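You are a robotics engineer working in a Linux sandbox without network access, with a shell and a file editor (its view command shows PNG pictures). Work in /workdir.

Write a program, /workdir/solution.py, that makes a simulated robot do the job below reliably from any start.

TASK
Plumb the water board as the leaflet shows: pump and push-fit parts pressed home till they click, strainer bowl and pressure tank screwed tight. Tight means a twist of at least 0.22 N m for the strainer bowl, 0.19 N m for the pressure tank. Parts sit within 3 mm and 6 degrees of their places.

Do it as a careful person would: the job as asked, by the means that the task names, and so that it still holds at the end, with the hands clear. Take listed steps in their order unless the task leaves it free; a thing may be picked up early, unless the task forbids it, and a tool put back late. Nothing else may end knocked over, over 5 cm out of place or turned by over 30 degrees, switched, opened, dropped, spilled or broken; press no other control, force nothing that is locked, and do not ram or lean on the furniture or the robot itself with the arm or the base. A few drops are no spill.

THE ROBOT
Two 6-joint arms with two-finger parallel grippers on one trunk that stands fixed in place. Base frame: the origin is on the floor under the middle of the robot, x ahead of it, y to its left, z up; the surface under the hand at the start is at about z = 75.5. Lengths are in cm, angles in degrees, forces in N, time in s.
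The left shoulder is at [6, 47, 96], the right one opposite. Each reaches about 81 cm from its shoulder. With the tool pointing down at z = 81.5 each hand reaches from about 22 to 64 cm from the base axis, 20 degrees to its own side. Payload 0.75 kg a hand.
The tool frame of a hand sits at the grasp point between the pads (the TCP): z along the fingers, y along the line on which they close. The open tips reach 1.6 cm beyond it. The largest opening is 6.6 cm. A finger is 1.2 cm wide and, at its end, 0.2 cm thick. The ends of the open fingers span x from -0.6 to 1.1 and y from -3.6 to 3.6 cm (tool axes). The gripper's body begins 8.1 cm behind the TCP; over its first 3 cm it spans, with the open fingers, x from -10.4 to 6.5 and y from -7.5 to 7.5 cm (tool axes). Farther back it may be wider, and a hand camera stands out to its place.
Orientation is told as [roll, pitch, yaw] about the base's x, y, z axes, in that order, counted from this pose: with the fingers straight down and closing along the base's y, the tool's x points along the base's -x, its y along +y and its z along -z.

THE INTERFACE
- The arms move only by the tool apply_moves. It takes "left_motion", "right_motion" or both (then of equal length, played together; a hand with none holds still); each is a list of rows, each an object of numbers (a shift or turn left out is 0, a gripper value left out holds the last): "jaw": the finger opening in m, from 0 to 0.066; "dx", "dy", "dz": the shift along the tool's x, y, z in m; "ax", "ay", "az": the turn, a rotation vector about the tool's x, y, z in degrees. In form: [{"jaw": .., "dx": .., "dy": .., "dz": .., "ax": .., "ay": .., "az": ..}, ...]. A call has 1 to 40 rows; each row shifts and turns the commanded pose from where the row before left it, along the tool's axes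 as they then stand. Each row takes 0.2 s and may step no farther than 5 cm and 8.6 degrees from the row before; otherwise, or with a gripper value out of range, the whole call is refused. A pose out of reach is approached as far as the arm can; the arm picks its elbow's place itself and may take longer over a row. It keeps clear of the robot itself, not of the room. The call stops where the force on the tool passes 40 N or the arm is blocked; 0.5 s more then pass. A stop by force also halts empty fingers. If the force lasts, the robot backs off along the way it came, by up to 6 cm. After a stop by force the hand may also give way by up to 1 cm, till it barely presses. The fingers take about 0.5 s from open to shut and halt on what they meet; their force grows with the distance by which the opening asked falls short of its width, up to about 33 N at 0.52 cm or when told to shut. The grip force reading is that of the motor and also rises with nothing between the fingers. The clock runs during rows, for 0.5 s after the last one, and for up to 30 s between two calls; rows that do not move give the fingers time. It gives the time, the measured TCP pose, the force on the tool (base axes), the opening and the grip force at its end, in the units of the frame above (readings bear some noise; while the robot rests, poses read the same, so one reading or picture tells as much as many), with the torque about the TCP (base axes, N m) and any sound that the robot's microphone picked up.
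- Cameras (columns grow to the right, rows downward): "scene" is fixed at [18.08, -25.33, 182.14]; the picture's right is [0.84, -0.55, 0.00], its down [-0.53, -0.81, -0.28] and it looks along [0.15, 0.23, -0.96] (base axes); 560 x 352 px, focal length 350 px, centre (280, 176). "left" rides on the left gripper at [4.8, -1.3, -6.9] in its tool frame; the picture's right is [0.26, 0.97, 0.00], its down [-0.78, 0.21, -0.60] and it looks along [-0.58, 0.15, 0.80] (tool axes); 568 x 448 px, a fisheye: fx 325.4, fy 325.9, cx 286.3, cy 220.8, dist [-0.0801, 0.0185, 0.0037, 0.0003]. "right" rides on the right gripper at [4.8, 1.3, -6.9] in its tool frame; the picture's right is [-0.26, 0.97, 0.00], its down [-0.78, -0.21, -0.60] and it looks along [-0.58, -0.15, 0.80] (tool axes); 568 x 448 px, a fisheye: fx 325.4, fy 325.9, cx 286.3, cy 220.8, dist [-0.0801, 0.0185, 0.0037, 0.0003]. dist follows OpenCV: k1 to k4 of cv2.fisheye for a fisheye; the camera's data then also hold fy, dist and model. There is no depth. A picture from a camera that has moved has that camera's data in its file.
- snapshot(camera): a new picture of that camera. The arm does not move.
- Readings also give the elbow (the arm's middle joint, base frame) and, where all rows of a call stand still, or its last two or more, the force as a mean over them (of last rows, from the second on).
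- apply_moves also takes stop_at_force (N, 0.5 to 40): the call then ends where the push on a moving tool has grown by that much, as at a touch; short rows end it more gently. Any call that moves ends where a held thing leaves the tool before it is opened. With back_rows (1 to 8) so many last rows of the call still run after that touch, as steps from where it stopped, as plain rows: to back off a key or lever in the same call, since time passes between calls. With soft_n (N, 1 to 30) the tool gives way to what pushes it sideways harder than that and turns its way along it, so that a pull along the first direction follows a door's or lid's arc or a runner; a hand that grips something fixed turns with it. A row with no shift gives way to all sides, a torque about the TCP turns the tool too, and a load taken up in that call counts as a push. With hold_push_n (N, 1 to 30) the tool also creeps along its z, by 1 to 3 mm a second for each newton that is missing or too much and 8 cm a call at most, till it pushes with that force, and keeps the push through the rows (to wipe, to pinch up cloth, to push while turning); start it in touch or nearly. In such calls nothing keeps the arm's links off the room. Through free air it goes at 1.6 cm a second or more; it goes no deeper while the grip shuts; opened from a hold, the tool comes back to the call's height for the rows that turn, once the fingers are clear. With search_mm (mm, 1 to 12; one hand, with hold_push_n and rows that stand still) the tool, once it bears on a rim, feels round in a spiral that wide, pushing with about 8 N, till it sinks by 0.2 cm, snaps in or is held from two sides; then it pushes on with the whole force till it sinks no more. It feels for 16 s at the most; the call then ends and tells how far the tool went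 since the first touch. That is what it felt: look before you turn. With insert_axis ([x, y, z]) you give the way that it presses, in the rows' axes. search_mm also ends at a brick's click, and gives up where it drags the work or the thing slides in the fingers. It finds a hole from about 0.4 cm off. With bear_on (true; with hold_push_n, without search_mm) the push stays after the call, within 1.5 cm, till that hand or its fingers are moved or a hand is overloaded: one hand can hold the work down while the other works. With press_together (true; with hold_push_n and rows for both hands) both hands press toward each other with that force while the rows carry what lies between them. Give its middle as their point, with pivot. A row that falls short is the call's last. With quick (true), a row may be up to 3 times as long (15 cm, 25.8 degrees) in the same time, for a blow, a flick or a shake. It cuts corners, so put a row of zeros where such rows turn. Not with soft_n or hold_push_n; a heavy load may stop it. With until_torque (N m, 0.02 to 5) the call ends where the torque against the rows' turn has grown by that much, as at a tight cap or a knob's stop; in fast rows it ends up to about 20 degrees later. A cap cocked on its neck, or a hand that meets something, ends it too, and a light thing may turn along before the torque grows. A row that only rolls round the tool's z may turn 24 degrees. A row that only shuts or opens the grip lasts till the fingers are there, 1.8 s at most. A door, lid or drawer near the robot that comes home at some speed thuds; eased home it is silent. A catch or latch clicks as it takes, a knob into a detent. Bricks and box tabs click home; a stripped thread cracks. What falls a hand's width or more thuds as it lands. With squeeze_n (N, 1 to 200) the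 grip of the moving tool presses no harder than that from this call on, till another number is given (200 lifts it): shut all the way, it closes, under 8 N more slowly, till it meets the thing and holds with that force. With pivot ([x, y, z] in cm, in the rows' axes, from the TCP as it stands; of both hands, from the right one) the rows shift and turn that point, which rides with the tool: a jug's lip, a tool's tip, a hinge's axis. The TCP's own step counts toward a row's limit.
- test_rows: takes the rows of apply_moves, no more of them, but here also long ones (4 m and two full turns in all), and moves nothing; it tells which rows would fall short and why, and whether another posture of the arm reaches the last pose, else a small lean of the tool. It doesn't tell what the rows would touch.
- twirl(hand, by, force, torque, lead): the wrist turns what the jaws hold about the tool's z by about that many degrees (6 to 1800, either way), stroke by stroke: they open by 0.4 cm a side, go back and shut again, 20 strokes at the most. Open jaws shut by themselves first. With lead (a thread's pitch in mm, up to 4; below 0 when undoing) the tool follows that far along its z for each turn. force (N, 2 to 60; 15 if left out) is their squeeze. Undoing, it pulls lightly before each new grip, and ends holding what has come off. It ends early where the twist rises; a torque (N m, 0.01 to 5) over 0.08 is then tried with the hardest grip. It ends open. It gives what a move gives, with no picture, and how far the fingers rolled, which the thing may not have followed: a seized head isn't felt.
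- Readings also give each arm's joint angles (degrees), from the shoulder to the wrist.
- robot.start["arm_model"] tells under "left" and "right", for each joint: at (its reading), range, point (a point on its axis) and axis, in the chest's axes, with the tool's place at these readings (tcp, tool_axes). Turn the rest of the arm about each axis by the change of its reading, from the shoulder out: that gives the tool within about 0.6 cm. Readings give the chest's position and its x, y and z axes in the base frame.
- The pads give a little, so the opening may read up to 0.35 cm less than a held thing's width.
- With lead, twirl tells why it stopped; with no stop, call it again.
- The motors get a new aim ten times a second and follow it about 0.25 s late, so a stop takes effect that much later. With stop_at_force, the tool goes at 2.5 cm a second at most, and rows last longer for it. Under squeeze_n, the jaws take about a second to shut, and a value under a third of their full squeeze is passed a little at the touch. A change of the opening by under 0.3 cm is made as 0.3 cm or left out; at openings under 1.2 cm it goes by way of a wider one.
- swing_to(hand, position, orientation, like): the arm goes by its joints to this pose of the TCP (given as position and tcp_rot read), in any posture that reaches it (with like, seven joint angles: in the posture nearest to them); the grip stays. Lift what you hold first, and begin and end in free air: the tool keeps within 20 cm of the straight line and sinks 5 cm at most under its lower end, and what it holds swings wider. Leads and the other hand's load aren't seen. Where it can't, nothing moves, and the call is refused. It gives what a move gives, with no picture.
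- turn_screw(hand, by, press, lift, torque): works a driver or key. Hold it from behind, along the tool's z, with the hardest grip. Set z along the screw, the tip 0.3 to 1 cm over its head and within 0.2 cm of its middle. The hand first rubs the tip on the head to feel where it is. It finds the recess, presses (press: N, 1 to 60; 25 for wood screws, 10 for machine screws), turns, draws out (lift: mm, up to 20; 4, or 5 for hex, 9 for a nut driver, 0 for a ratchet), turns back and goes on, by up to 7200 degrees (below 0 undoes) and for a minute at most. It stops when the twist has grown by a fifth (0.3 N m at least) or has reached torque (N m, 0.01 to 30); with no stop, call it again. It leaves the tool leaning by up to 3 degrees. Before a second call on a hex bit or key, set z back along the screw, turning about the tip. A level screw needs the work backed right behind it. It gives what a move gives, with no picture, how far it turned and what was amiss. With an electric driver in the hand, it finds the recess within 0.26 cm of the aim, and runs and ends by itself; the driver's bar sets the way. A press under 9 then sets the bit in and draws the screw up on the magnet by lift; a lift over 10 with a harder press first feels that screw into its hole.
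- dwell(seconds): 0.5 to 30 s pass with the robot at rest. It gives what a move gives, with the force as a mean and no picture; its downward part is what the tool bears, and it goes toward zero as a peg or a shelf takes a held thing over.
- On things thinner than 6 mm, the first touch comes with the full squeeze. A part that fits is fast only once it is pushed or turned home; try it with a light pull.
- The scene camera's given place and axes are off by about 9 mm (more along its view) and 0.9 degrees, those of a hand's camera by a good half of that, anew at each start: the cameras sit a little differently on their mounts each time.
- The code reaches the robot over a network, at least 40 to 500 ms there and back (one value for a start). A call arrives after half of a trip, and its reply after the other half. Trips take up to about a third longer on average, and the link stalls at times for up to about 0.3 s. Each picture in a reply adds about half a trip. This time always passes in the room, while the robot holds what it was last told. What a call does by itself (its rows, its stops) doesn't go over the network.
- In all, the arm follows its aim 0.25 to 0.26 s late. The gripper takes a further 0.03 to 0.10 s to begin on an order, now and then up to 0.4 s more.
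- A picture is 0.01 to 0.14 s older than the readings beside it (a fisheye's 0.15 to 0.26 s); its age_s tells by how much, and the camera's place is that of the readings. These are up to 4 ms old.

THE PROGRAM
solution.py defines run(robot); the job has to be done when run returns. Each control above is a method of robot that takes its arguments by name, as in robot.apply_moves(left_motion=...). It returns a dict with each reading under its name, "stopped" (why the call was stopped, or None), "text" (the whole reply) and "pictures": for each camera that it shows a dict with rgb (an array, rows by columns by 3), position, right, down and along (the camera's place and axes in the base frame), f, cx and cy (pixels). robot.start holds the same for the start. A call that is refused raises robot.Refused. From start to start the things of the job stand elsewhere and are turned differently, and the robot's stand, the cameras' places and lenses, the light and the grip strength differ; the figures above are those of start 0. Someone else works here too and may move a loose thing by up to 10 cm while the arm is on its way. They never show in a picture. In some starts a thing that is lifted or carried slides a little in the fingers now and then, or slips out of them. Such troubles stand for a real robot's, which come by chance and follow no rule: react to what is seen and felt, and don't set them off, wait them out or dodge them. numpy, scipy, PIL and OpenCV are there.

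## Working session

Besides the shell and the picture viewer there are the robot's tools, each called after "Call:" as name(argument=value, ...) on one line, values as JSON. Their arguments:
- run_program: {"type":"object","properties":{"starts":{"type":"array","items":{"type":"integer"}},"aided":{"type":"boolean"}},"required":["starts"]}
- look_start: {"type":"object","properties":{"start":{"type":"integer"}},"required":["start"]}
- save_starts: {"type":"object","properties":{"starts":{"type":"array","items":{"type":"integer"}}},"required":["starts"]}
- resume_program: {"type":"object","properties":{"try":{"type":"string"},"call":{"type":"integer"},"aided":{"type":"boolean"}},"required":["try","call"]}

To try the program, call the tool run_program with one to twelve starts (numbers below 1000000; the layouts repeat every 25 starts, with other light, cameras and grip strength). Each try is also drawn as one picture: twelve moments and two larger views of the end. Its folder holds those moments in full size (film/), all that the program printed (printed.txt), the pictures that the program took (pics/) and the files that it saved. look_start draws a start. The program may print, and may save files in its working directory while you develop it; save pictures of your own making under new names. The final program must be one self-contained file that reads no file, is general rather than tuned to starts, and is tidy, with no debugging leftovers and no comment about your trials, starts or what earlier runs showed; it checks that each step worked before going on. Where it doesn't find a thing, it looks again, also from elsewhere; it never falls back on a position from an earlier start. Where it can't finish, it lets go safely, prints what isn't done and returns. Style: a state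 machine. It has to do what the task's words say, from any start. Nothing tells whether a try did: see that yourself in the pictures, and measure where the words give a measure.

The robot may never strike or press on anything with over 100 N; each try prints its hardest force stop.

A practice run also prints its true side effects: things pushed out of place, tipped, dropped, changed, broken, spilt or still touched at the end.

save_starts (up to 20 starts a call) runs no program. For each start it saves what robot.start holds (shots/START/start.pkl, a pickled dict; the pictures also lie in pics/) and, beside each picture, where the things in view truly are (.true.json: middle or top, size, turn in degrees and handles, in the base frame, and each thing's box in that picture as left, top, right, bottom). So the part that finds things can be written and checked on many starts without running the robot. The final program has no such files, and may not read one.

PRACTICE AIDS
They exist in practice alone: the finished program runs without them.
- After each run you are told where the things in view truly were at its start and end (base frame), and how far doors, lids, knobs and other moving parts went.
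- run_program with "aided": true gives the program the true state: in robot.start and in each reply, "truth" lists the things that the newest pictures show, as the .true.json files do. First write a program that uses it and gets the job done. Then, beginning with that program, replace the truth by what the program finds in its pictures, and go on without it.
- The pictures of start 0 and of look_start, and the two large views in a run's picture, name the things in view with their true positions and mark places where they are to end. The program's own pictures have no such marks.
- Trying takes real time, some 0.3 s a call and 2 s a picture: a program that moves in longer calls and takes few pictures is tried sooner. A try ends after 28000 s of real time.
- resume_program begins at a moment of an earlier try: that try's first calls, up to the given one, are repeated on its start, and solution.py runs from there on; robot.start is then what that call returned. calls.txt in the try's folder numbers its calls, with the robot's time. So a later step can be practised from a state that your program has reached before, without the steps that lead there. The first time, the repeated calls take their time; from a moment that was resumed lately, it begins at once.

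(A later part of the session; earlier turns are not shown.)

View /workdir/tmp/m.png

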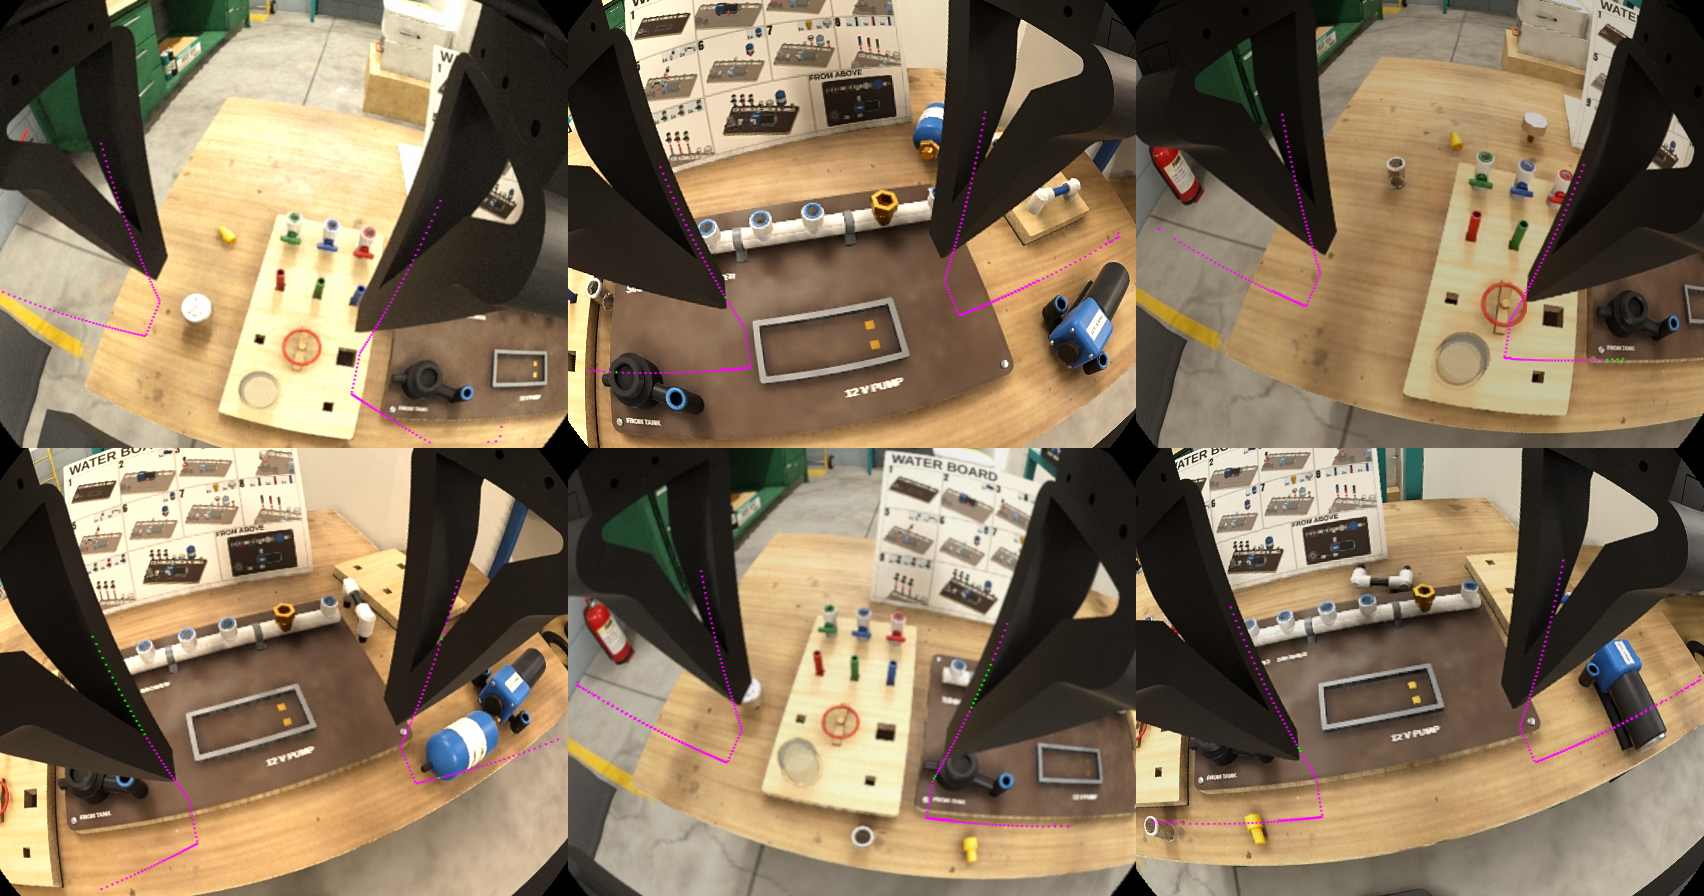

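```bash
cd /workdir; ls; ls dev src tmp runs; wc -l src/*.py dev/*.py; cat src/00_head.py src/10_math.py src/20_solids.py
```

```text
dev
pics
runs
shots
solution.py
src
start0
tmp
dev:
S.py
__pycache__
build.py
dims.py
geo.py
lib0.py

runs:
002_start1
004_start0
005_start0
006_start0
006_start11
006_start24
006_start4
007_start0
007_start9

src:
00_head.py
10_math.py
20_solids.py
30_parts.py
40_fit.py

tmp:
a.png
fg.py
fr.py
fr2.py
m.png
m2.png
o.py
tab.py
v.py
   16 src/00_head.py
  103 src/10_math.py
  185 src/20_solids.py
    7 src/30_parts.py
  191 src/40_fit.py
   22 dev/S.py
    3 dev/build.py
   34 dev/dims.py
   34 dev/geo.py
   63 dev/lib0.py
  658 total
"""Plumbs the water board as its leaflet shows.

Lengths are in cm, angles in degrees, forces in N. A pose is a 4 x 4 matrix in the base frame.

The hand cameras place everything: solid models of the board and its parts are fitted to the edges
in their pictures. The same fits correct the arms' kinematics. A planner picks grips that both
reach and clear the surroundings, and a state machine works through the leaflet's steps.
"""
import itertools

import cv2
import numpy as np
from scipy.spatial import ConvexHull
from scipy.spatial.transform import Rotation

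cv2.setNumThreads(1)
# ---------------------------------------------------------------- poses

X, Y, Z = np.eye(3)


def unit(v):
    v = np.asarray(v, float)
    return v / (np.linalg.norm(v, axis=-1, keepdims=True) + 1e-12)


def norm(v):
    return np.linalg.norm(v, axis=-1)


def dot(a, b):
    return np.einsum('...i,...i->...', a, b)


def angle(a, b):
    return np.degrees(np.arccos(np.clip(dot(unit(a), unit(b)), -1, 1)))


def wrap(degrees):
    return (degrees + 180) % 360 - 180


def heading(v):
    return np.degrees(np.arctan2(v[..., 1], v[..., 0]))


def pose(rotation=None, position=(0, 0, 0)):
    result = np.eye(4)
    if rotation is not None:
        result[:3, :3] = rotation
    result[:3, 3] = position
    return result


def shift(x, y=None, z=None):
    return pose(None, x if y is None else (x, y, z))


def turn(axis, degrees):
    """Pose of a pure rotation; a stack of them for an array of angles."""
    radians = np.radians(degrees)[..., None, None]
    cross = np.cross(np.eye(3), unit(axis))
    result = np.zeros(radians.shape[:-2] + (4, 4))
    result[..., :3, :3] = np.eye(3) + np.sin(radians) * cross + (1 - np.cos(radians)) * (cross @ cross)
    result[..., 3, 3] = 1
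    return result


def turn_about(point, axis, degrees):
    return shift(point) @ turn(axis, degrees) @ shift(-np.asarray(point, float))


def inverse(poses):
    result = np.zeros_like(poses)
    result[..., :3, :3] = np.swapaxes(poses[..., :3, :3], -1, -2)
    result[..., :3, 3] = -np.einsum('...ji,...j->...i', poses[..., :3, :3], poses[..., :3, 3])
    result[..., 3, 3] = 1
    return result


def carry(poses, points):
    """The points moved by a pose, or by each of a stack of poses."""
    points = np.asarray(points, float)
    moved = points @ np.swapaxes(poses[..., :3, :3], -1, -2)
    return moved + (poses[..., :3, 3] if points.ndim == 1 else poses[..., None, :3, 3])


def nudged(start, step):
    """The pose turned about its own origin by step[:3] and shifted by step[3:], in base axes."""
    return pose(Rotation.from_rotvec(step[:3], degrees=True).as_matrix() @ start[:3, :3], start[:3, 3] + step[3:])


def offset(start, end):
    """The step that nudges start into end."""
    rotation = Rotation.from_matrix(end[:3, :3] @ start[:3, :3].T).as_rotvec(degrees=True)
    return np.r_[rotation, end[:3, 3] - start[:3, 3]]


def apart(a, b):
    """Distance and angle between two poses."""
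    step = offset(a, b)
    return norm(step[3:]), norm(step[:3])


def frame(z_axis, y_hint, position=(0, 0, 0)):
    z_axis = unit(z_axis)
    x_axis = unit(np.cross(y_hint, z_axis))
    return pose(np.column_stack([x_axis, np.cross(z_axis, x_axis), z_axis]), position)


def across(axis):
    """Two unit vectors square to the axis and to each other."""
    first = unit(np.cross(axis, X if abs(axis[0]) < 0.8 else Y))
    return first, np.cross(axis, first)


def stiffness(degrees, cm):
    """Information matrix of a pose that is known to so many degrees and cm along the base axes."""
    return np.diag(1 / np.r_[np.broadcast_to(degrees, 3), np.broadcast_to(cm, 3)].astype(float) ** 2)
# ---------------------------------------------------------------- solid models

MAX_FACES = 16


class Rod:
    """A cylinder or cone from a to b. trust weighs its edges in a fit; 0 only hides what is behind."""

    def __init__(self, a, b, radius, colour, cap=None, end_radius=None, trust=1.0, rims=(1, 1)):
        self.a = np.array(a, float)
        self.length = norm(np.array(b, float) - self.a)
        self.axis = unit(np.array(b, float) - self.a)
        self.radii = radius, radius if end_radius is None else end_radius
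        self.colour, self.cap = colour, cap or colour
        self.trust, self.rims = trust, rims
        self.middle = self.a + self.axis * self.length / 2
        self.reach = np.hypot(self.length / 2, max(self.radii))

    def edges(self, eye, spacing):
        """Points, tangents and steps along the rims and along the outline seen from the eye."""
        u, v = across(self.axis)
        found = []
        for radius, height, wanted in zip(self.radii, (0, self.length), self.rims):
            if wanted:
                count = int(np.clip(round(6.28 * radius / spacing / 4) * 4, 12, 64))
                t = np.linspace(0, 2 * np.pi, count, endpoint=False)[:, None]
                found.append((self.a + height * self.axis + radius * (np.cos(t) * u + np.sin(t) * v),
                              np.cos(t) * v - np.sin(t) * u, 6.28 * radius / count))
        count = int(min(round(self.length / spacing), 60))
        if count:
            e, slope = eye - self.a, (self.radii[1] - self.radii[0]) / self.length
            cosine = (self.radii[0] + slope * (e @ self.axis)) / (np.hypot(e @ u, e @ v) + 1e-9)
            heights = (np.arange(count)[:, None] + 0.5) * self.length / count
            for side in (-1, 1):
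                t = np.arctan2(e @ v, e @ u) + side * np.arccos(np.clip(cosine, -1, 1))
                radial = np.cos(t) * u + np.sin(t) * v
                along = self.axis + slope * radial
                found.append((self.a + self.radii[0] * radial + heights * along,
                              np.tile(unit(along), (count, 1)), self.length / count))
        return found

    def distance(self, points):
        relative = points - self.middle
        height = relative @ self.axis
        radial = np.sqrt(np.maximum(dot(relative, relative) - height ** 2, 0))
        radial = radial - np.interp(height, (-self.length / 2, self.length / 2), self.radii)
        axial = np.abs(height) - self.length / 2
        return np.hypot(np.maximum(radial, 0), np.maximum(axial, 0)) + np.minimum(np.maximum(radial, axial), 0)


class Hull:
    """A convex solid with flat faces; faces that look up have the cap's colour."""

    def __init__(self, corners, colour, cap=None, trust=1.0):
        self.corners = np.array(corners, float)
        self.colour, self.cap, self.trust = colour, cap or colour, trust
        hull = ConvexHull(self.corners)
        self.faces = hull.equations[np.unique(hull.equations.round(4) + 0.0, axis=0, return_index=True)[1]]
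        on_face = np.abs(self.corners @ self.faces[:, :3].T + self.faces[:, 3]) < 1e-3
        self.lines = [(i, j) for i, j in itertools.combinations(sorted(hull.vertices), 2)
                      if (on_face[i] & on_face[j]).sum() >= 2]
        self.middle = self.corners.mean(0)
        self.reach = norm(self.corners - self.middle).max()

    def edges(self, eye, spacing):
        found = []
        for i, j in self.lines:
            line = self.corners[j] - self.corners[i]
            count = int(min(round(norm(line) / spacing), 40))
            if count:
                found.append((self.corners[i] + (np.arange(count)[:, None] + 0.5) / count * line,
                              np.tile(unit(line), (count, 1)), norm(line) / count))
        return found

    def distance(self, points):
        return (points @ self.faces[:, :3].T + self.faces[:, 3]).max(-1)


def box(xs, ys, zs, colour, cap=None, trust=1.0):
    return Hull(list(itertools.product(xs, ys, zs)), colour, cap, trust)


def upright(x, y, z0, z1, radius, colour, cap=None, **options):
    return Rod((x, y, z0), (x, y, z1), radius, colour, cap, **options)


class Shape:
    """Solids that move together."""

    def __init__(self, solids, spacing=0.3):
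        self.solids, self.spacing = solids, spacing
        rods = [s for s in solids if isinstance(s, Rod)]
        hulls = [s for s in solids if isinstance(s, Hull)]
        ordered = rods + hulls
        self.rod_count = len(rods)
        self.middles = np.array([s.middle for s in ordered])
        self.reaches = np.array([s.reach for s in ordered])
        self.colours = np.array([(s.colour, s.cap) for s in ordered], float)
        self.trusts = np.array([s.trust for s in ordered], float)
        self.rods = np.array([(*s.a, *s.axis, s.length, *s.radii) for s in rods]).reshape(-1, 9)
        self.faces = np.array([np.resize(s.faces, (MAX_FACES, 4)) for s in hulls]).reshape(-1, MAX_FACES, 4)
        self.middle = (self.middles.min(0) + self.middles.max(0)) / 2
        self.reach = (norm(self.middles - self.middle) + self.reaches).max()

    def edges(self, eye):
        """Points, tangents, steps and trust of all edges that a fit may use."""
        found = [(p, t, np.full(len(p), step), np.full(len(p), s.trust))
                 for s in self.solids if s.trust > 0 for p, t, step in s.edges(eye, self.spacing)]
        return [np.concatenate(column) for column in zip(*found)]

    def distance(self, points):
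        return np.min([s.distance(points) for s in self.solids], axis=0)

    def cast(self, eye, rays):
        """Depth, colour and trust of what each ray from the eye meets first."""
        towards = self.middles - eye
        along = rays @ towards.T
        ray, solid = np.nonzero((dot(towards, towards) - along ** 2 < self.reaches ** 2) & (along > -self.reaches))
        depth, cap = np.empty(len(ray)), np.empty(len(ray), int)
        rod = solid < self.rod_count
        with np.errstate(divide='ignore', invalid='ignore'):
            depth[rod], cap[rod] = self._meet_rods(eye, rays[ray[rod]], self.rods[solid[rod]])
            depth[~rod], cap[~rod] = self._meet_hulls(eye, rays[ray[~rod]], self.faces[solid[~rod] - self.rod_count])
        order = np.argsort(-depth)
        result = np.full(len(rays), np.inf), np.zeros((len(rays), 3)), np.zeros(len(rays))
        for column, values in zip(result, (depth, self.colours[solid, cap], self.trusts[solid])):
            column[ray[order]] = values[order]
        return result

    @staticmethod
    def _meet_rods(eye, rays, rods):
        start, axis, length, r0, r1 = eye - rods[:, :3], rods[:, 3:6], *rods[:, 6:].T
        slope, h0, dh = (r1 - r0) / length, dot(start, axis), dot(rays, axis)
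        radius = r0 - 0.002 + slope * h0
        a = 1 - dh ** 2 * (1 + slope ** 2)
        b = dot(start, rays) - h0 * dh - radius * slope * dh
        c = dot(start, start) - h0 ** 2 - radius ** 2
        side = (-b - np.sqrt(b * b - a * c)) / a
        height = h0 + side * dh
        side = np.where((side > 0) & (height >= 0) & (height <= length), side, np.inf)
        end = (np.where(dh < 0, length, 0) - h0) / dh
        end = np.where((end > 0) & (a * end ** 2 + 2 * b * end + c <= 0), end, np.inf)
        return np.minimum(side, end), (end < side) & (dh < 0)

    @staticmethod
    def _meet_hulls(eye, rays, faces):
        rate = dot(faces[..., :3], rays[:, None])
        t = -(faces[..., :3] @ eye + faces[..., 3] + 0.001) / rate
        entries = np.where(rate < 0, t, -np.inf)
        entry, leave = entries.max(1), np.where(rate >= 0, t, np.inf).min(1)
        top = faces[np.arange(len(rays)), entries.argmax(1), 2] > 0.9
        return np.where((entry < leave) & (leave > 0), np.maximum(entry, 0), np.inf), top


class Body:
    """A shape at a pose."""

    def __init__(self, name, shape, at=None):
        self.name, self.shape, self.pose = name, shape, at

    @property
    def position(self):
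        return self.pose[:3, 3]

    @property
    def middle(self):
        return carry(self.pose, self.shape.middle)

    def distance(self, points):
        return self.shape.distance(carry(inverse(self.pose), points))


def cast(bodies, eye, rays):
    """Depth, colour, trust and index of the body that each ray meets first."""
    depth, colour = np.full(len(rays), np.inf), np.tile(np.array(WOOD, float), (len(rays), 1))
    trust, index = np.ones(len(rays)), np.full(len(rays), -1)
    for i, body in enumerate(bodies):
        towards = body.middle - eye
        near = np.flatnonzero(towards @ towards - (rays @ towards) ** 2 < body.shape.reach ** 2)
        if len(near):
            d, c, t = body.shape.cast(carry(inverse(body.pose), eye), rays[near] @ body.pose[:3, :3])
            nearer = d < depth[near]
            hit = near[nearer]
            depth[hit], colour[hit], trust[hit], index[hit] = d[nearer], c[nearer], t[nearer], i
    return depth, colour, trust, index
```

```bash
cd /workdir; cat src/30_parts.py src/40_fit.py; cat dev/S.py dev/dims.py dev/build.py
```

```text
# ---------------------------------------------------------------- the things of the job

WOOD, PALE_WOOD, PLY_EDGE = (195, 150, 95), (235, 200, 130), (150, 115, 60)
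BROWN, WHITE, SHADED_WHITE = (98, 72, 58), (228, 218, 203), (200, 186, 168)
GREY, DARK_GREY, BLACK, BORE = (150, 147, 138), (85, 82, 75), (36, 34, 30), (80, 70, 58)
SKY, AZURE, BRASS, YELLOW = (80, 140, 195), (45, 100, 170), (185, 125, 25), (235, 185, 20)
PAINTS = {'blue': (45, 75, 150), 'red': (185, 45, 35), 'green': (50, 115, 45)}
# ---------------------------------------------------------------- pictures and model fitting

TONE_AXES = np.array([[1 / 3, 1 / 3, 1 / 3], [1.0, -1.0, 0.0], [-0.7, -0.7, 1.4]]).T


def tone(rgb):
    """Log brightness and two log colour ratios; differences of these don't depend on the light."""
    return np.log(np.asarray(rgb, np.float32) + 14) @ TONE_AXES.astype(np.float32)


class View:
    """A picture with its lens and the pose of its camera."""

    def __init__(self, picture):
        self.rgb = np.ascontiguousarray(picture['rgb'][..., :3])
        self.pose = frame(picture['along'], picture['down'], picture['position'])
        self.focal = np.array([picture['f'], picture.get('fy', picture['f'])], float)
        self.centre = np.array([picture['cx'], picture['cy']], float)
        self.dist = np.array(picture['dist']) if picture.get('model') == 'fisheye' else None
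        self.size = np.array(self.rgb.shape[1::-1])
        self.hand = []

    @property
    def position(self):
        return self.pose[:3, 3]

    def _bend(self, theta):
        if self.dist is None:
            return np.tan(np.minimum(theta, 1.5))
        return theta * np.polyval(np.r_[self.dist[::-1], 1], np.minimum(theta, 1.4) ** 2)

    def project(self, points):
        local = (points - self.position) @ self.pose[:3, :3]
        radius = np.hypot(local[..., 0], local[..., 1]) + 1e-9
        scale = self._bend(np.arctan2(radius, local[..., 2])) / radius
        return local[..., :2] * scale[..., None] * self.focal + self.centre

    def rays(self, pixels):
        flat = (pixels - self.centre) / self.focal
        radius = norm(flat) + 1e-9
        angles = np.linspace(0, 1.4, 400)
        theta = np.interp(radius, self._bend(angles), angles)
        local = np.concatenate([flat * (np.sin(theta) / radius)[..., None], np.cos(theta)[..., None]], -1)
        return local @ self.pose[:3, :3].T

    def shows(self, pixels, margin=4):
        inside = ((pixels > margin) & (pixels < self.size - 1 - margin)).all(-1)
        return inside & (norm(pixels - self.centre) < 0.97 * self.focal[0] - margin)

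    def sample(self, pixels, image=None):
        grid = pixels.reshape(-1, pixels.shape[-2], 2).astype(np.float32)
        image = self.rgb.astype(np.float32) if image is None else image
        values = cv2.remap(image, grid, None, cv2.INTER_LINEAR, borderMode=cv2.BORDER_REPLICATE)
        return values.reshape(pixels.shape[:-1] + image.shape[2:])

    def on_level(self, pixels, z):
        """Where the rays through these pixels meet the height z."""
        rays = self.rays(pixels)
        return self.position + rays * ((z - self.position[2]) / np.minimum(rays[..., 2], -1e-3))[..., None]


class Outline:
    """The edges of a body that should show in a view, with the colours on their two sides."""

    def __init__(self, view, body, others):
        self.view, self.body = view, body
        scene = [body] + [b for b in list(others) + view.hand if b is not body]
        local, tangents, steps, trust = body.shape.edges(carry(inverse(body.pose), view.position))
        points = carry(body.pose, local)
        pixels = view.project(points)
        along = (view.project(points + 0.01 * tangents @ body.pose[:3, :3].T) - pixels) * 100
        normals = unit(along)[:, ::-1] * (1, -1)
        weights = trust * np.minimum(norm(along) * steps / 5, 1)
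        keep = np.flatnonzero(view.shows(pixels) & (weights > 0.02))
        probes = pixels[keep] + np.array([0, -1.0, 1.0])[:, None, None] * normals[keep]
        rays = view.rays(probes)
        rays[0] = unit(points[keep] - view.position)
        depth, colour, backing, index = cast(scene, view.position, rays.reshape(-1, 3))
        tones = tone(colour.reshape(3, -1, 3)[1:])
        own = index.reshape(3, -1)[1:] == 0
        good = ((depth[:len(keep)] > norm(points[keep] - view.position) - 0.03) & own.any(0)
                & (norm(tones[0] - tones[1]) > 0.12) & (backing.reshape(3, -1)[1:] >= 0).all(0))
        keep = keep[good]
        self.local, self.normals, self.weights = local[keep], normals[keep], weights[keep]
        self.tones, self.own = tones[:, good], own[:, good]

    def __len__(self):
        return len(self.local)

    def points(self):
        return carry(self.body.pose, self.local)

    def likeness(self, before, after):
        """How well the tones on the two sides of an edge agree with the model, from 0 to 1."""
        expected = self.tones[0] - self.tones[1]
        size = norm(expected)
        seen = before - after
        strength = dot(seen, expected / size[:, None])
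        score = np.clip(strength / np.clip(0.4 * size, 0.1, 0.45), 0, 1) * (strength / (norm(seen) + 1e-6)) ** 2
        for side, tones, own in zip((before, after), self.tones, self.own):
            spread = np.where(own, 0.35, 0.7) + 0.3 * norm(tones[:, 1:])
            score = score * np.exp(-0.5 * (norm(side[..., 1:] - tones[:, 1:]) / spread) ** 2)
        return score

    def search(self, reach):
        """Finds the candidate edges on a line across each sample."""
        self.pixels = self.view.project(self.points())
        steps = np.arange(-reach - 3, reach + 4.0)
        line = self.pixels + steps[:, None, None] * self.normals
        sideways = self.normals[:, ::-1] * (1, -1)
        profile = self.view.sample(np.stack([line - sideways, line, line + sideways])).mean(0)
        tones = tone(profile)
        score = self.likeness((tones[:-6] + 2 * tones[1:-5]) / 3, (2 * tones[5:-1] + tones[6:]) / 3)
        slope = norm(2 * (profile[3:-1] - profile[1:-3]) + 0.5 * (profile[4:] - profile[:-4]))
        left, here, right = slope[:-2], slope[1:-1], slope[2:]
        fine = 0.5 * (left - right) / np.minimum(left - 2 * here + right, -1e-6)
        self.offsets = steps[3:-3, None] + np.clip(fine, -0.5, 0.5)
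        self.scores = np.where((here >= left) & (here > right) & self.view.shows(line[3:-3], 2), score, 0)

    def match(self, spread):
        """Residual in pixels, weight and gradient by the point's position, for each sample."""
        points = self.points()
        pixels = self.view.project(points)
        misses = self.offsets - dot(pixels - self.pixels, self.normals)
        merit = self.scores * np.exp(-0.5 * (misses / spread) ** 2)
        best = merit.argmax(0), np.arange(len(self))
        gradient = dot(self.view.project(points + 0.01 * np.eye(3)[:, None]) - pixels, self.normals).T * 100
        share = merit[best] / (merit.sum(0) + 0.15)
        self.found = np.minimum(2 * merit[best], 1)
        return misses[best], self.weights * share, gradient, points


class Fit:
    """Moves free cameras and bodies till the models' edges lie on the pictures' edges.

    free maps each thing to the information matrix that ties it to the pose it starts from.
    """

    def __init__(self, views, bodies, free, others=(), spreads=(10, 5, 2.5, 1.3), anchors=None):
        self.things = list(free)
        self.anchors = {thing: thing.pose.copy() for thing in free} | (anchors or {})
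        self.free = free
        scene = list(bodies) + [b for b in others if b not in bodies]
        for spread in spreads:
            self.outlines = [Outline(view, body, scene) for view in views for body in bodies
                             if view in free or body in free]
            self.outlines = [o for o in self.outlines if len(o)]
            for outline in self.outlines:
                outline.search(int(2 * spread) + 2)
            for factor in (1, 0.85, 0.7, 0.7):
                self._step(max(spread * factor, 1.2))

    def _step(self, spread):
        size = 6 * len(self.things)
        self.seen, pull = np.zeros((size, size)), np.zeros(size)
        for outline in self.outlines:
            misses, weights, gradient, points = outline.match(spread)
            jacobian = np.zeros((len(outline), size))
            for thing, sign in ((outline.body, 1), (outline.view, -1)):
                if thing in self.free:
                    at = 6 * self.things.index(thing)
                    jacobian[:, at:at + 3] = sign * np.radians(np.cross(points - thing.position, gradient))
                    jacobian[:, at + 3:at + 6] = sign * gradient
            weighted = jacobian.T * weights / (0.8 * spread) ** 2
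            self.seen += weighted @ jacobian
            pull += weighted @ misses
        self.information = self.seen.copy()
        for i, thing in enumerate(self.things):
            block = slice(6 * i, 6 * i + 6)
            self.information[block, block] += self.free[thing]
            pull[block] += self.free[thing] @ offset(thing.pose, self.anchors[thing])
        for thing, step in zip(self.things, np.linalg.solve(self.information, pull).reshape(-1, 6)):
            thing.pose = nudged(thing.pose, step)

    def support(self, body=None, view=None):
        """Share of the expected edges that were found, and the number found."""
        chosen = [o for o in self.outlines if body in (None, o.body) and view in (None, o.view)]
        found = sum(o.weights @ o.found for o in chosen)
        return found / (sum(o.weights.sum() for o in chosen) + 1e-6), found

    def covariance(self, thing):
        at = 6 * self.things.index(thing)
        return np.linalg.inv(self.information)[at:at + 6, at:at + 6]


def edge_scores(outline, pixels, blur):
    """Mean likeness of the outline at each of a stack of pixel positions."""
    image = cv2.GaussianBlur(tone(outline.view.rgb), (0, 0), blur * 0.6)
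    sides = [outline.view.sample(pixels + side * blur * outline.normals, image) for side in (-1, 1)]
    score = outline.likeness(*sides) * outline.view.shows(pixels)
    return score @ outline.weights / outline.weights.sum()
import os; os.environ['OPENBLAS_NUM_THREADS']='1'
import glob as _g
for _f in sorted(_g.glob('/workdir/src/*.py')): exec(compile(open(_f).read(),_f,'exec'))
import pickle,json,time,sys
from geo import save,tile,start,truth,calls
np.set_printoptions(precision=2,suppress=True,linewidth=200)
def draw(view,outlines,s=1,crop=None,flip=True,text=None):
    im=cv2.resize(view.rgb,None,fx=s,fy=s,interpolation=cv2.INTER_CUBIC)
    for o in outlines:
        if o.view is not view: continue
        f=getattr(o,'found',np.ones(len(o)))
        for p,k in zip(view.project(o.points()),f):
            cv2.circle(im,tuple(int(v) for v in ((p+.5)*s-.5)*16),16 if s>1.5 else 8,(0,255,0) if k>.5 else (255,0,255),-1,cv2.LINE_AA,4)
    if crop is not None:
        c,r=crop; c=np.clip(c,r,view.size-r); im=im[int((c[1]-r)*s):int((c[1]+r)*s),int((c[0]-r)*s):int((c[0]+r)*s)]
    if flip and view.dist is not None: im=im[::-1,::-1].copy()
    if text is not None: cv2.putText(im,str(text),(4,18),0,.55,(255,255,0),2)
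    return im
def render(view,bodies,step=1):
    u,v=np.meshgrid(np.arange(0,view.size[0],step),np.arange(0,view.size[1],step))
    d,c,t,i=cast(bodies+view.hand,view.position,view.rays(np.stack([u,v],-1).reshape(-1,2).astype(float)))
    return c.reshape(u.shape+(3,)).astype(np.uint8)
from S import *
from scipy.spatial import cKDTree
def fit_dims(build,P,free,groups,spreads=(4,2.5,1.5,1.3,1.3),prior=.3,verbose=True):
    """build(P)->{key:Shape}; groups: list of dict(views,bodies,free,others); bodies carry .key"""
    P0=dict(P); anchors=[g.setdefault('anchors',{t:t.pose.copy() for t in g['free']}) for g in groups]
    for sp in spreads:
        sh=build(P); pert=[build({**P,k:P[k]+1e-5}) for k in free]
        n=len(free); H=np.eye(n)/prior**2; b=np.array([(P0[k]-P[k])/prior**2 for k in free]); fits=[]; ss=0;sw=0
        for g,an in zip(groups,anchors):
            for body in g['bodies']+g.get('others',[]):
                if hasattr(body,'key'): body.shape=sh[body.key]
            f=Fit(g['views'],g['bodies'],g['free'],g.get('others',[]),spreads=(sp,),anchors=an); fits.append(f)
            m=6*len(f.things); Hpp=np.zeros((n,n)); Hpx=np.zeros((n,m)); bp=np.zeros(n)
            for o in f.outlines:
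                if not hasattr(o.body,'key'): continue
                s=max(sp*.7,1.2); mis,w,gr,pts=o.match(s); eye=carry(inverse(o.body.pose),o.view.position)
                base=o.body.shape.edges(eye)[0]; idx=cKDTree(base).query(o.local)[1]; Jp=np.zeros((len(o),n))
                for k in range(n):
                    q=pert[k][o.body.key].edges(eye)[0]
                    if q.shape==base.shape:
                        d=(q[idx]-base[idx])/1e-5
                        if abs(d).max()<50: Jp[:,k]=dot(d@o.body.pose[:3,:3].T,gr)
                Jx=np.zeros((len(o),m))
                for t,sg in((o.body,1),(o.view,-1)):
                    if t in f.free:
                        a=6*f.things.index(t); Jx[:,a:a+3]=sg*np.radians(np.cross(pts-t.position,gr)); Jx[:,a+3:a+6]=sg*gr
                W=Jp.T*w/(.8*s)**2; Hpp+=W@Jp; Hpx+=W@Jx; bp+=W@mis; ss+=w@mis**2; sw+=w.sum()
            H+=Hpp-Hpx@np.linalg.solve(f.information,Hpx.T); b+=bp
        d=np.linalg.solve(H,b) if n else []
        for k,v in zip(free,d): P[k]=float(P[k]+v)
        if verbose: print('spread',sp,'rms',round((ss/sw)**.5,3),'support',np.round([f.support()[0] for f in fits][:30],2))
    sd=np.sqrt(np.diag(np.linalg.inv(H))) if n else []
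    print(', '.join(f'{k}={P[k]:.3f}({s:.3f})' for k,s in zip(free,sd)))
    return fits
import glob,sys,os
def text(): return '\n\n'.join(open(f).read().rstrip('\n')+'\n' for f in sorted(glob.glob('/workdir/src/*.py')))
if __name__=='__main__': open(sys.argv[1] if len(sys.argv)>1 else '/workdir/solution.py','w').write(text())
```

```bash
cd /workdir; cat dev/lib0.py dev/geo.py tmp/fg.py tmp/v.py; cat solution.py
```

```text
import numpy as np, time, os, json, pickle
from scipy.spatial.transform import Rotation as Rot
R0=np.diag([-1.,1,-1])
def rx(a): return Rot.from_euler('x',a,degrees=True).as_matrix()
def ry(a): return Rot.from_euler('y',a,degrees=True).as_matrix()
def rz(a): return Rot.from_euler('z',a,degrees=True).as_matrix()
def rpy2R(r): return Rot.from_euler('xyz',r,degrees=True).as_matrix()@R0
def R2rpy(R): return Rot.from_matrix(R@R0).as_euler('xyz',degrees=True)
SH={'left':np.array([6,47,96.]),'right':np.array([6,-47,96.])}
SG={'left':-1,'right':1}
L1=np.hypot(30,6);L2=30.;L3=19.97;E0=np.degrees(np.arctan2(30,6));C=ry(-90)@R0
def fk(h,q):
    s=SG[h]; A=rz(s*q[0]); e=SH[h]+A@ry(q[1]-E0)@[L1,0,0]; B=A@ry(q[1]+q[2]-90)
    w=e+B@[L2,0,0]; R=B@rx(s*q[3])@ry(q[4])@rx(s*q[5])@C
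    return w+L3*R[:,2],R
def ik(h,p,R):
    s=SG[h]; w=p-L3*R[:,2]-SH[h]; hd=np.degrees(np.arctan2(w[1],w[0])); d=np.linalg.norm(w)
    if d>60.3: return None
    el=np.degrees(np.arcsin(w[2]/d)); a=np.degrees(np.arccos((L1*L1+d*d-L2*L2)/(2*L1*d))); b=np.degrees(np.arccos((L2*L2+d*d-L1*L1)/(2*L2*d)))
    q2=E0-el-a; q4=90-q2-(el-b)
    M=(rz(hd)@ry(q2+q4-90)).T@R@C.T
    e=Rot.from_matrix(M).as_euler('XYX',degrees=True)
    return np.array([s*hd,q2,q4,s*e[0],e[1],s*e[2]])
def tilted(h,p,tilt,roll=0,hd=None):
    if hd is None: hd=np.degrees(np.arctan2(p[1]-SH[h][1],p[0]-SH[h][0]))
    return rz(hd)@ry(-tilt)@R0@rz(roll)
class Bot:
    def __init__(s,robot):
        s.r=robot; s.last=robot.start; s.log=[]
        s.cmd={h:s.pose(h) for h in('left','right')}
    def pose(s,h): return np.array(s.last[h+'_position'],float),rpy2R(s.last[h+'_tcp_rot'])
    def rows(s,p0,R0_,p1,R1,step=4.0,ang=8.0,nmin=1):
        rv=Rot.from_matrix(R0_.T@R1).as_rotvec()
        n=max(nmin,int(np.ceil(np.linalg.norm(p1-p0)/step)),int(np.ceil(np.degrees(np.linalg.norm(rv))/ang)))
        out=[];R=R0_
        for i in range(n):
            d=R.T@(p1-p0)/n/100; a=np.degrees(rv)/n
            out.append(dict(dx=d[0],dy=d[1],dz=d[2],ax=a[0],ay=a[1],az=a[2]))
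            R=R@Rot.from_rotvec(rv/n).as_matrix()
        return [{k:float(v) for k,v in r.items()} for r in out]
    def go(s,h,p,R,jaw=None,frm='meas',step=4.0,still=0,**kw):
        p0,Rs=s.pose(h) if frm=='meas' else s.cmd[h]
        rows=s.rows(p0,Rs,np.array(p,float),R,step)+[{}]*still
        if jaw is not None: rows[0]['jaw']=jaw/100
        t=time.time()
        s.last=s.r.apply_moves(**{h+'_motion':rows},**kw)
        s.cmd[h]=(np.array(p,float),R)
        q,Q=s.pose(h)
        print(f'go {h} {np.round(p,2)} err {np.round(q-p,2)} {np.round(Rot.from_matrix(Q@R.T).as_rotvec(degrees=True),1)} F{s.last[h+"_contact_force"]} w={s.last[h+"_width"]} st={s.last["stopped"]} t={s.last["time"]} real={time.time()-t:.1f}',[ (k,v) for k,v in s.last.items() if 'reach' in k or 'sound' in k])
        return s.last
    def snap(s,h,tag=''):
        r=s.r.snapshot(camera=h); c=r['pictures'][h]
        d={k:v for k,v in s.last.items() if k not in('pictures','text')}
        s.log.append(dict(tag=tag,hand=h,cam=c,read=d,truth=r.get('truth')))
        pickle.dump(s.log,open('log.pkl','wb'))
        return c
class Rec:
    def __init__(s,robot):
        s._r=robot; s.start=robot.start; s.Refused=robot.Refused; s.f=open('calls.pkl','wb'); pickle.dump(('start',{},robot.start),s.f)
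    def __getattr__(s,n):
        def f(**kw):
            r=getattr(s._r,n)(**kw); pickle.dump((n,kw,r),s.f); s.f.flush(); return r
        return f
import numpy as np, cv2, json, pickle
from scipy.spatial.transform import Rotation as Rot
def camR(c): return np.array([c['right'],c['down'],c['along']],float).T
def proj(c,P,R=None,p=None):
    R=camR(c) if R is None else R; p=np.array(c['position']) if p is None else p
    q=(np.asarray(P,float)-p)@R
    if c.get('model')=='fisheye':
        r=np.hypot(q[...,0],q[...,1])+1e-12; th=np.arctan2(r,q[...,2]); k=c['dist']; t2=th*th
        d=th*(1+t2*(k[0]+t2*(k[1]+t2*(k[2]+t2*k[3]))))/r
        return np.stack([c['f']*d*q[...,0]+c['cx'],c['fy']*d*q[...,1]+c['cy']],-1)
    return np.stack([c['f']*q[...,0]/q[...,2]+c['cx'],c['f']*q[...,1]/q[...,2]+c['cy']],-1)
def ortho(c,z,x0,x1,y0,y1,s):
    xs=np.arange(x1,x0,-1/s); ys=np.arange(y1,y0,-1/s)
    P=np.stack(np.broadcast_arrays(xs[:,None],ys[None,:],z),-1)
    uv=proj(c,P).astype(np.float32)
    return cv2.remap(c['rgb'],uv[...,0],uv[...,1],cv2.INTER_CUBIC)
def start(i): return pickle.load(open(f'/workdir/shots/{i}/start.pkl','rb'))
def truth(i):
    d={}
    for c in ['scene','left','right']:
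        for t in json.load(open(f'/workdir/shots/{i}/pics/000_{c}.true.json'))['things']:
            d[(t['name'],tuple(t['centre']))]=t
    return list(d.values())
def save(name,im): cv2.imwrite(name,np.ascontiguousarray(im[...,::-1]))
def tile(ims,n):
    h=max(i.shape[0] for i in ims); w=max(i.shape[1] for i in ims)
    out=np.zeros((h*((len(ims)+n-1)//n),w*n,3),np.uint8)
    for k,i in enumerate(ims): out[k//n*h:k//n*h+i.shape[0],k%n*w:k%n*w+i.shape[1]]=i
    return out
def calls(run):
    out=[]; f=open(f'/workdir/runs/{run}/calls.pkl','rb')
    try:
        while True: out.append(pickle.load(f))
    except Exception: return out
import sys; sys.path.insert(0,'dev')
from dims import *
R0=np.diag([-1.,1,-1])
def toolpose(r,h): return pose(Rotation.from_euler('xyz',r[h+'_tcp_rot'],degrees=True).as_matrix()@R0,r[h+'_position'])
P=dict(xa=-.3,xb=.55,xc=-2.2,xd=2.9,y0=0,y1=.2,t0=.08,t1=1.6,t2=1.6)
def build(P):
    out={}
    for s in(1,-1):
        c=[(P['xa'],P['y0'],1.6),(P['xb'],P['y0'],1.6),(P['xc'],P['y1'],-4),(P['xd'],P['y1'],-4),(P['xa'],P['t0'],1.6),(P['xb'],P['t0'],1.6),(P['xc'],P['t1'],-4),(P['xd'],P['t1'],-4)]
        sol=[Hull(np.array(c)*(1,s,1),BLACK),box((1.5,3.6),(s*.0,s*2.6),(-7,-2.5),BLACK,trust=-1),box((-3.2,3.6),(s*.0,s*2.6),(-7,-3.8),BLACK,trust=-1)]
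        out[s]=Shape(sol,.12)
    return out
G=[];sh=build(P)
def group(c,r,h):
    v=View(c); v.pose=inverse(toolpose(r,h))@v.pose; w=r[h+'_width']; bs=[]
    for s in(1,-1):
        b=Body('f',sh[s],shift(0,s*w/2,0)); b.key=s; bs.append(b)
    return dict(views=[v],bodies=bs,free={v:stiffness(.35,.3)},anchors={v:v.pose.copy()})
for i in range(40):
    s=start(i)
    for h in('left','right'): G.append(group(s['pictures'][h],s,h))
def coarse(g):
    v=g['views'][0]; os_=[Outline(v,b,g['bodies']) for b in g['bodies']]
    d=np.array(list(itertools.product(np.arange(-1,1.01,.1),np.arange(-.9,.91,.1),np.arange(-.9,.91,.3))))
    sc=sum(edge_scores(o,v.project(o.points()[None]-d[:,None]),3) for o in os_)-.02*dot(d,d)
    v.pose=shift(d[sc.argmax()])@v.pose
for g in G: coarse(g)
f=fit_dims(build,P,['xa','xb','xc','xd','y1','t0','t1'],G,spreads=(6,4,3,2,2,1.5,1.5))
O=np.array([offset(g['anchors'][g['views'][0]],g['views'][0].pose) for g in G]); print(O[::2].mean(0),O[::2].std(0),O[1::2].mean(0),O[1::2].std(0))
save('tmp/m.png',tile([draw(g['views'][0],x.outlines) for g,x in zip(G[:6],f)],3))
import sys; sys.path.insert(0,'dev')
from geo import *
L=pickle.load(open(f'runs/{sys.argv[1]}/log.pkl','rb'))
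idx=eval(sys.argv[2]); n=int(sys.argv[3]); s=float(sys.argv[4]) if len(sys.argv)>4 else 1
ims=[]
for i in idx:
    im=cv2.resize(L[i]['cam']['rgb'][::-1,::-1],None,fx=s,fy=s,interpolation=cv2.INTER_CUBIC); cv2.putText(im,str(i),(5,25),0,.8,(255,255,0),2); ims.append(im)
save('tmp/m.png',tile(ims,n))
import sys; sys.path.insert(0,'/workdir/dev')
from lib0 import *
import lib0
lib0.print=lambda *a:print(*a,file=open('out.txt','a'))
def run(robot):
    robot=Rec(robot); b=Bot(robot); rng=np.random.default_rng(int(robot.start['left_position'][0]*100))
    def g(h,p,t,roll=0,hd=None,**k):
        p=np.array(p,float); R=tilted(h,p,t,roll,hd); assert ik(h,p,R) is not None; b.go(h,p,R,frm='cmd',**k)
    g('right',[50,-35,95],0); g('left',[55,45,90],0)
    for j in (6.6,4.5,2.5,1.2,0):
        rows=[{'jaw':j/100}]+[{}]*3
        b.last=robot.apply_moves(left_motion=rows,right_motion=rows); b.snap('left','jaw'); b.snap('right','jaw')
    rows=[{'jaw':.066}]; b.last=robot.apply_moves(left_motion=rows,right_motion=rows)
    g('left',[35,30,98],45,0,-80); g('right',[35,-12,92],0,0,0)
    g('left',[35,6,100],55,0,-80)
    for hd in (0,45,90,135,180):
        g('right',[35,-12,92],0,0,hd,still=2); b.snap('left','side')
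    g('right',[35,-12,92],0,0,90,still=2,jaw=0); b.snap('left','side')
    g('left',[35,30,98],45,0,-80)
    g('right',[35,-30,98],20,0,jaw=6.6)
    P={}
    for k in range(36):
        rows={}
        for h in SH:
            p0,R0_=b.cmd[h]
            while True:
                if k%6==0:
                    p=np.array([rng.uniform(30,62),SG[h]*-rng.uniform(22,35),rng.uniform(95,99)]); R=tilted(h,p,rng.uniform(0,50),rng.uniform(-40,40))
                else:
                    s=[0,.15,.3,.6,1.2,.3][k%6]
                    p=p0+rng.normal(size=3)*s; R=Rot.from_rotvec(rng.normal(size=3)*s*1.5,degrees=True).as_matrix()@R0_
                if ik(h,p,R) is not None: break
            rows[h]=b.rows(p0,R0_,p,R); b.cmd[h]=(p,R)
        n=max(len(r) for r in rows.values())
        b.last=robot.apply_moves(**{h+'_motion':r+[{}]*(n-len(r)) for h,r in rows.items()})
        if k%4==0: b.last=robot.dwell(seconds=.5)
```

```bash
cd /workdir; ls runs/005_start0 runs/005_start0/pics | head -40; ls start0/pics; python3 tmp/v.py 006_start0 "[0,1,2,11,12,13]" 3
```

```text
runs/005_start0:
calls.txt
film
film.png
log.pkl
pics
printed.txt
solution.py

runs/005_start0/pics:
000_left.json
000_left.png
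000_right.json
000_right.png
000_scene.json
000_scene.png
003_right.json
003_right.png
008_right.json
008_right.png
010_right.json
010_right.png
012_right.json
012_right.png
015_right.json
015_right.png
020_left.json
020_left.png
022_left.json
022_left.png
000_left.json
000_left.png
000_right.json
000_right.png
000_scene.json
000_scene.png
```

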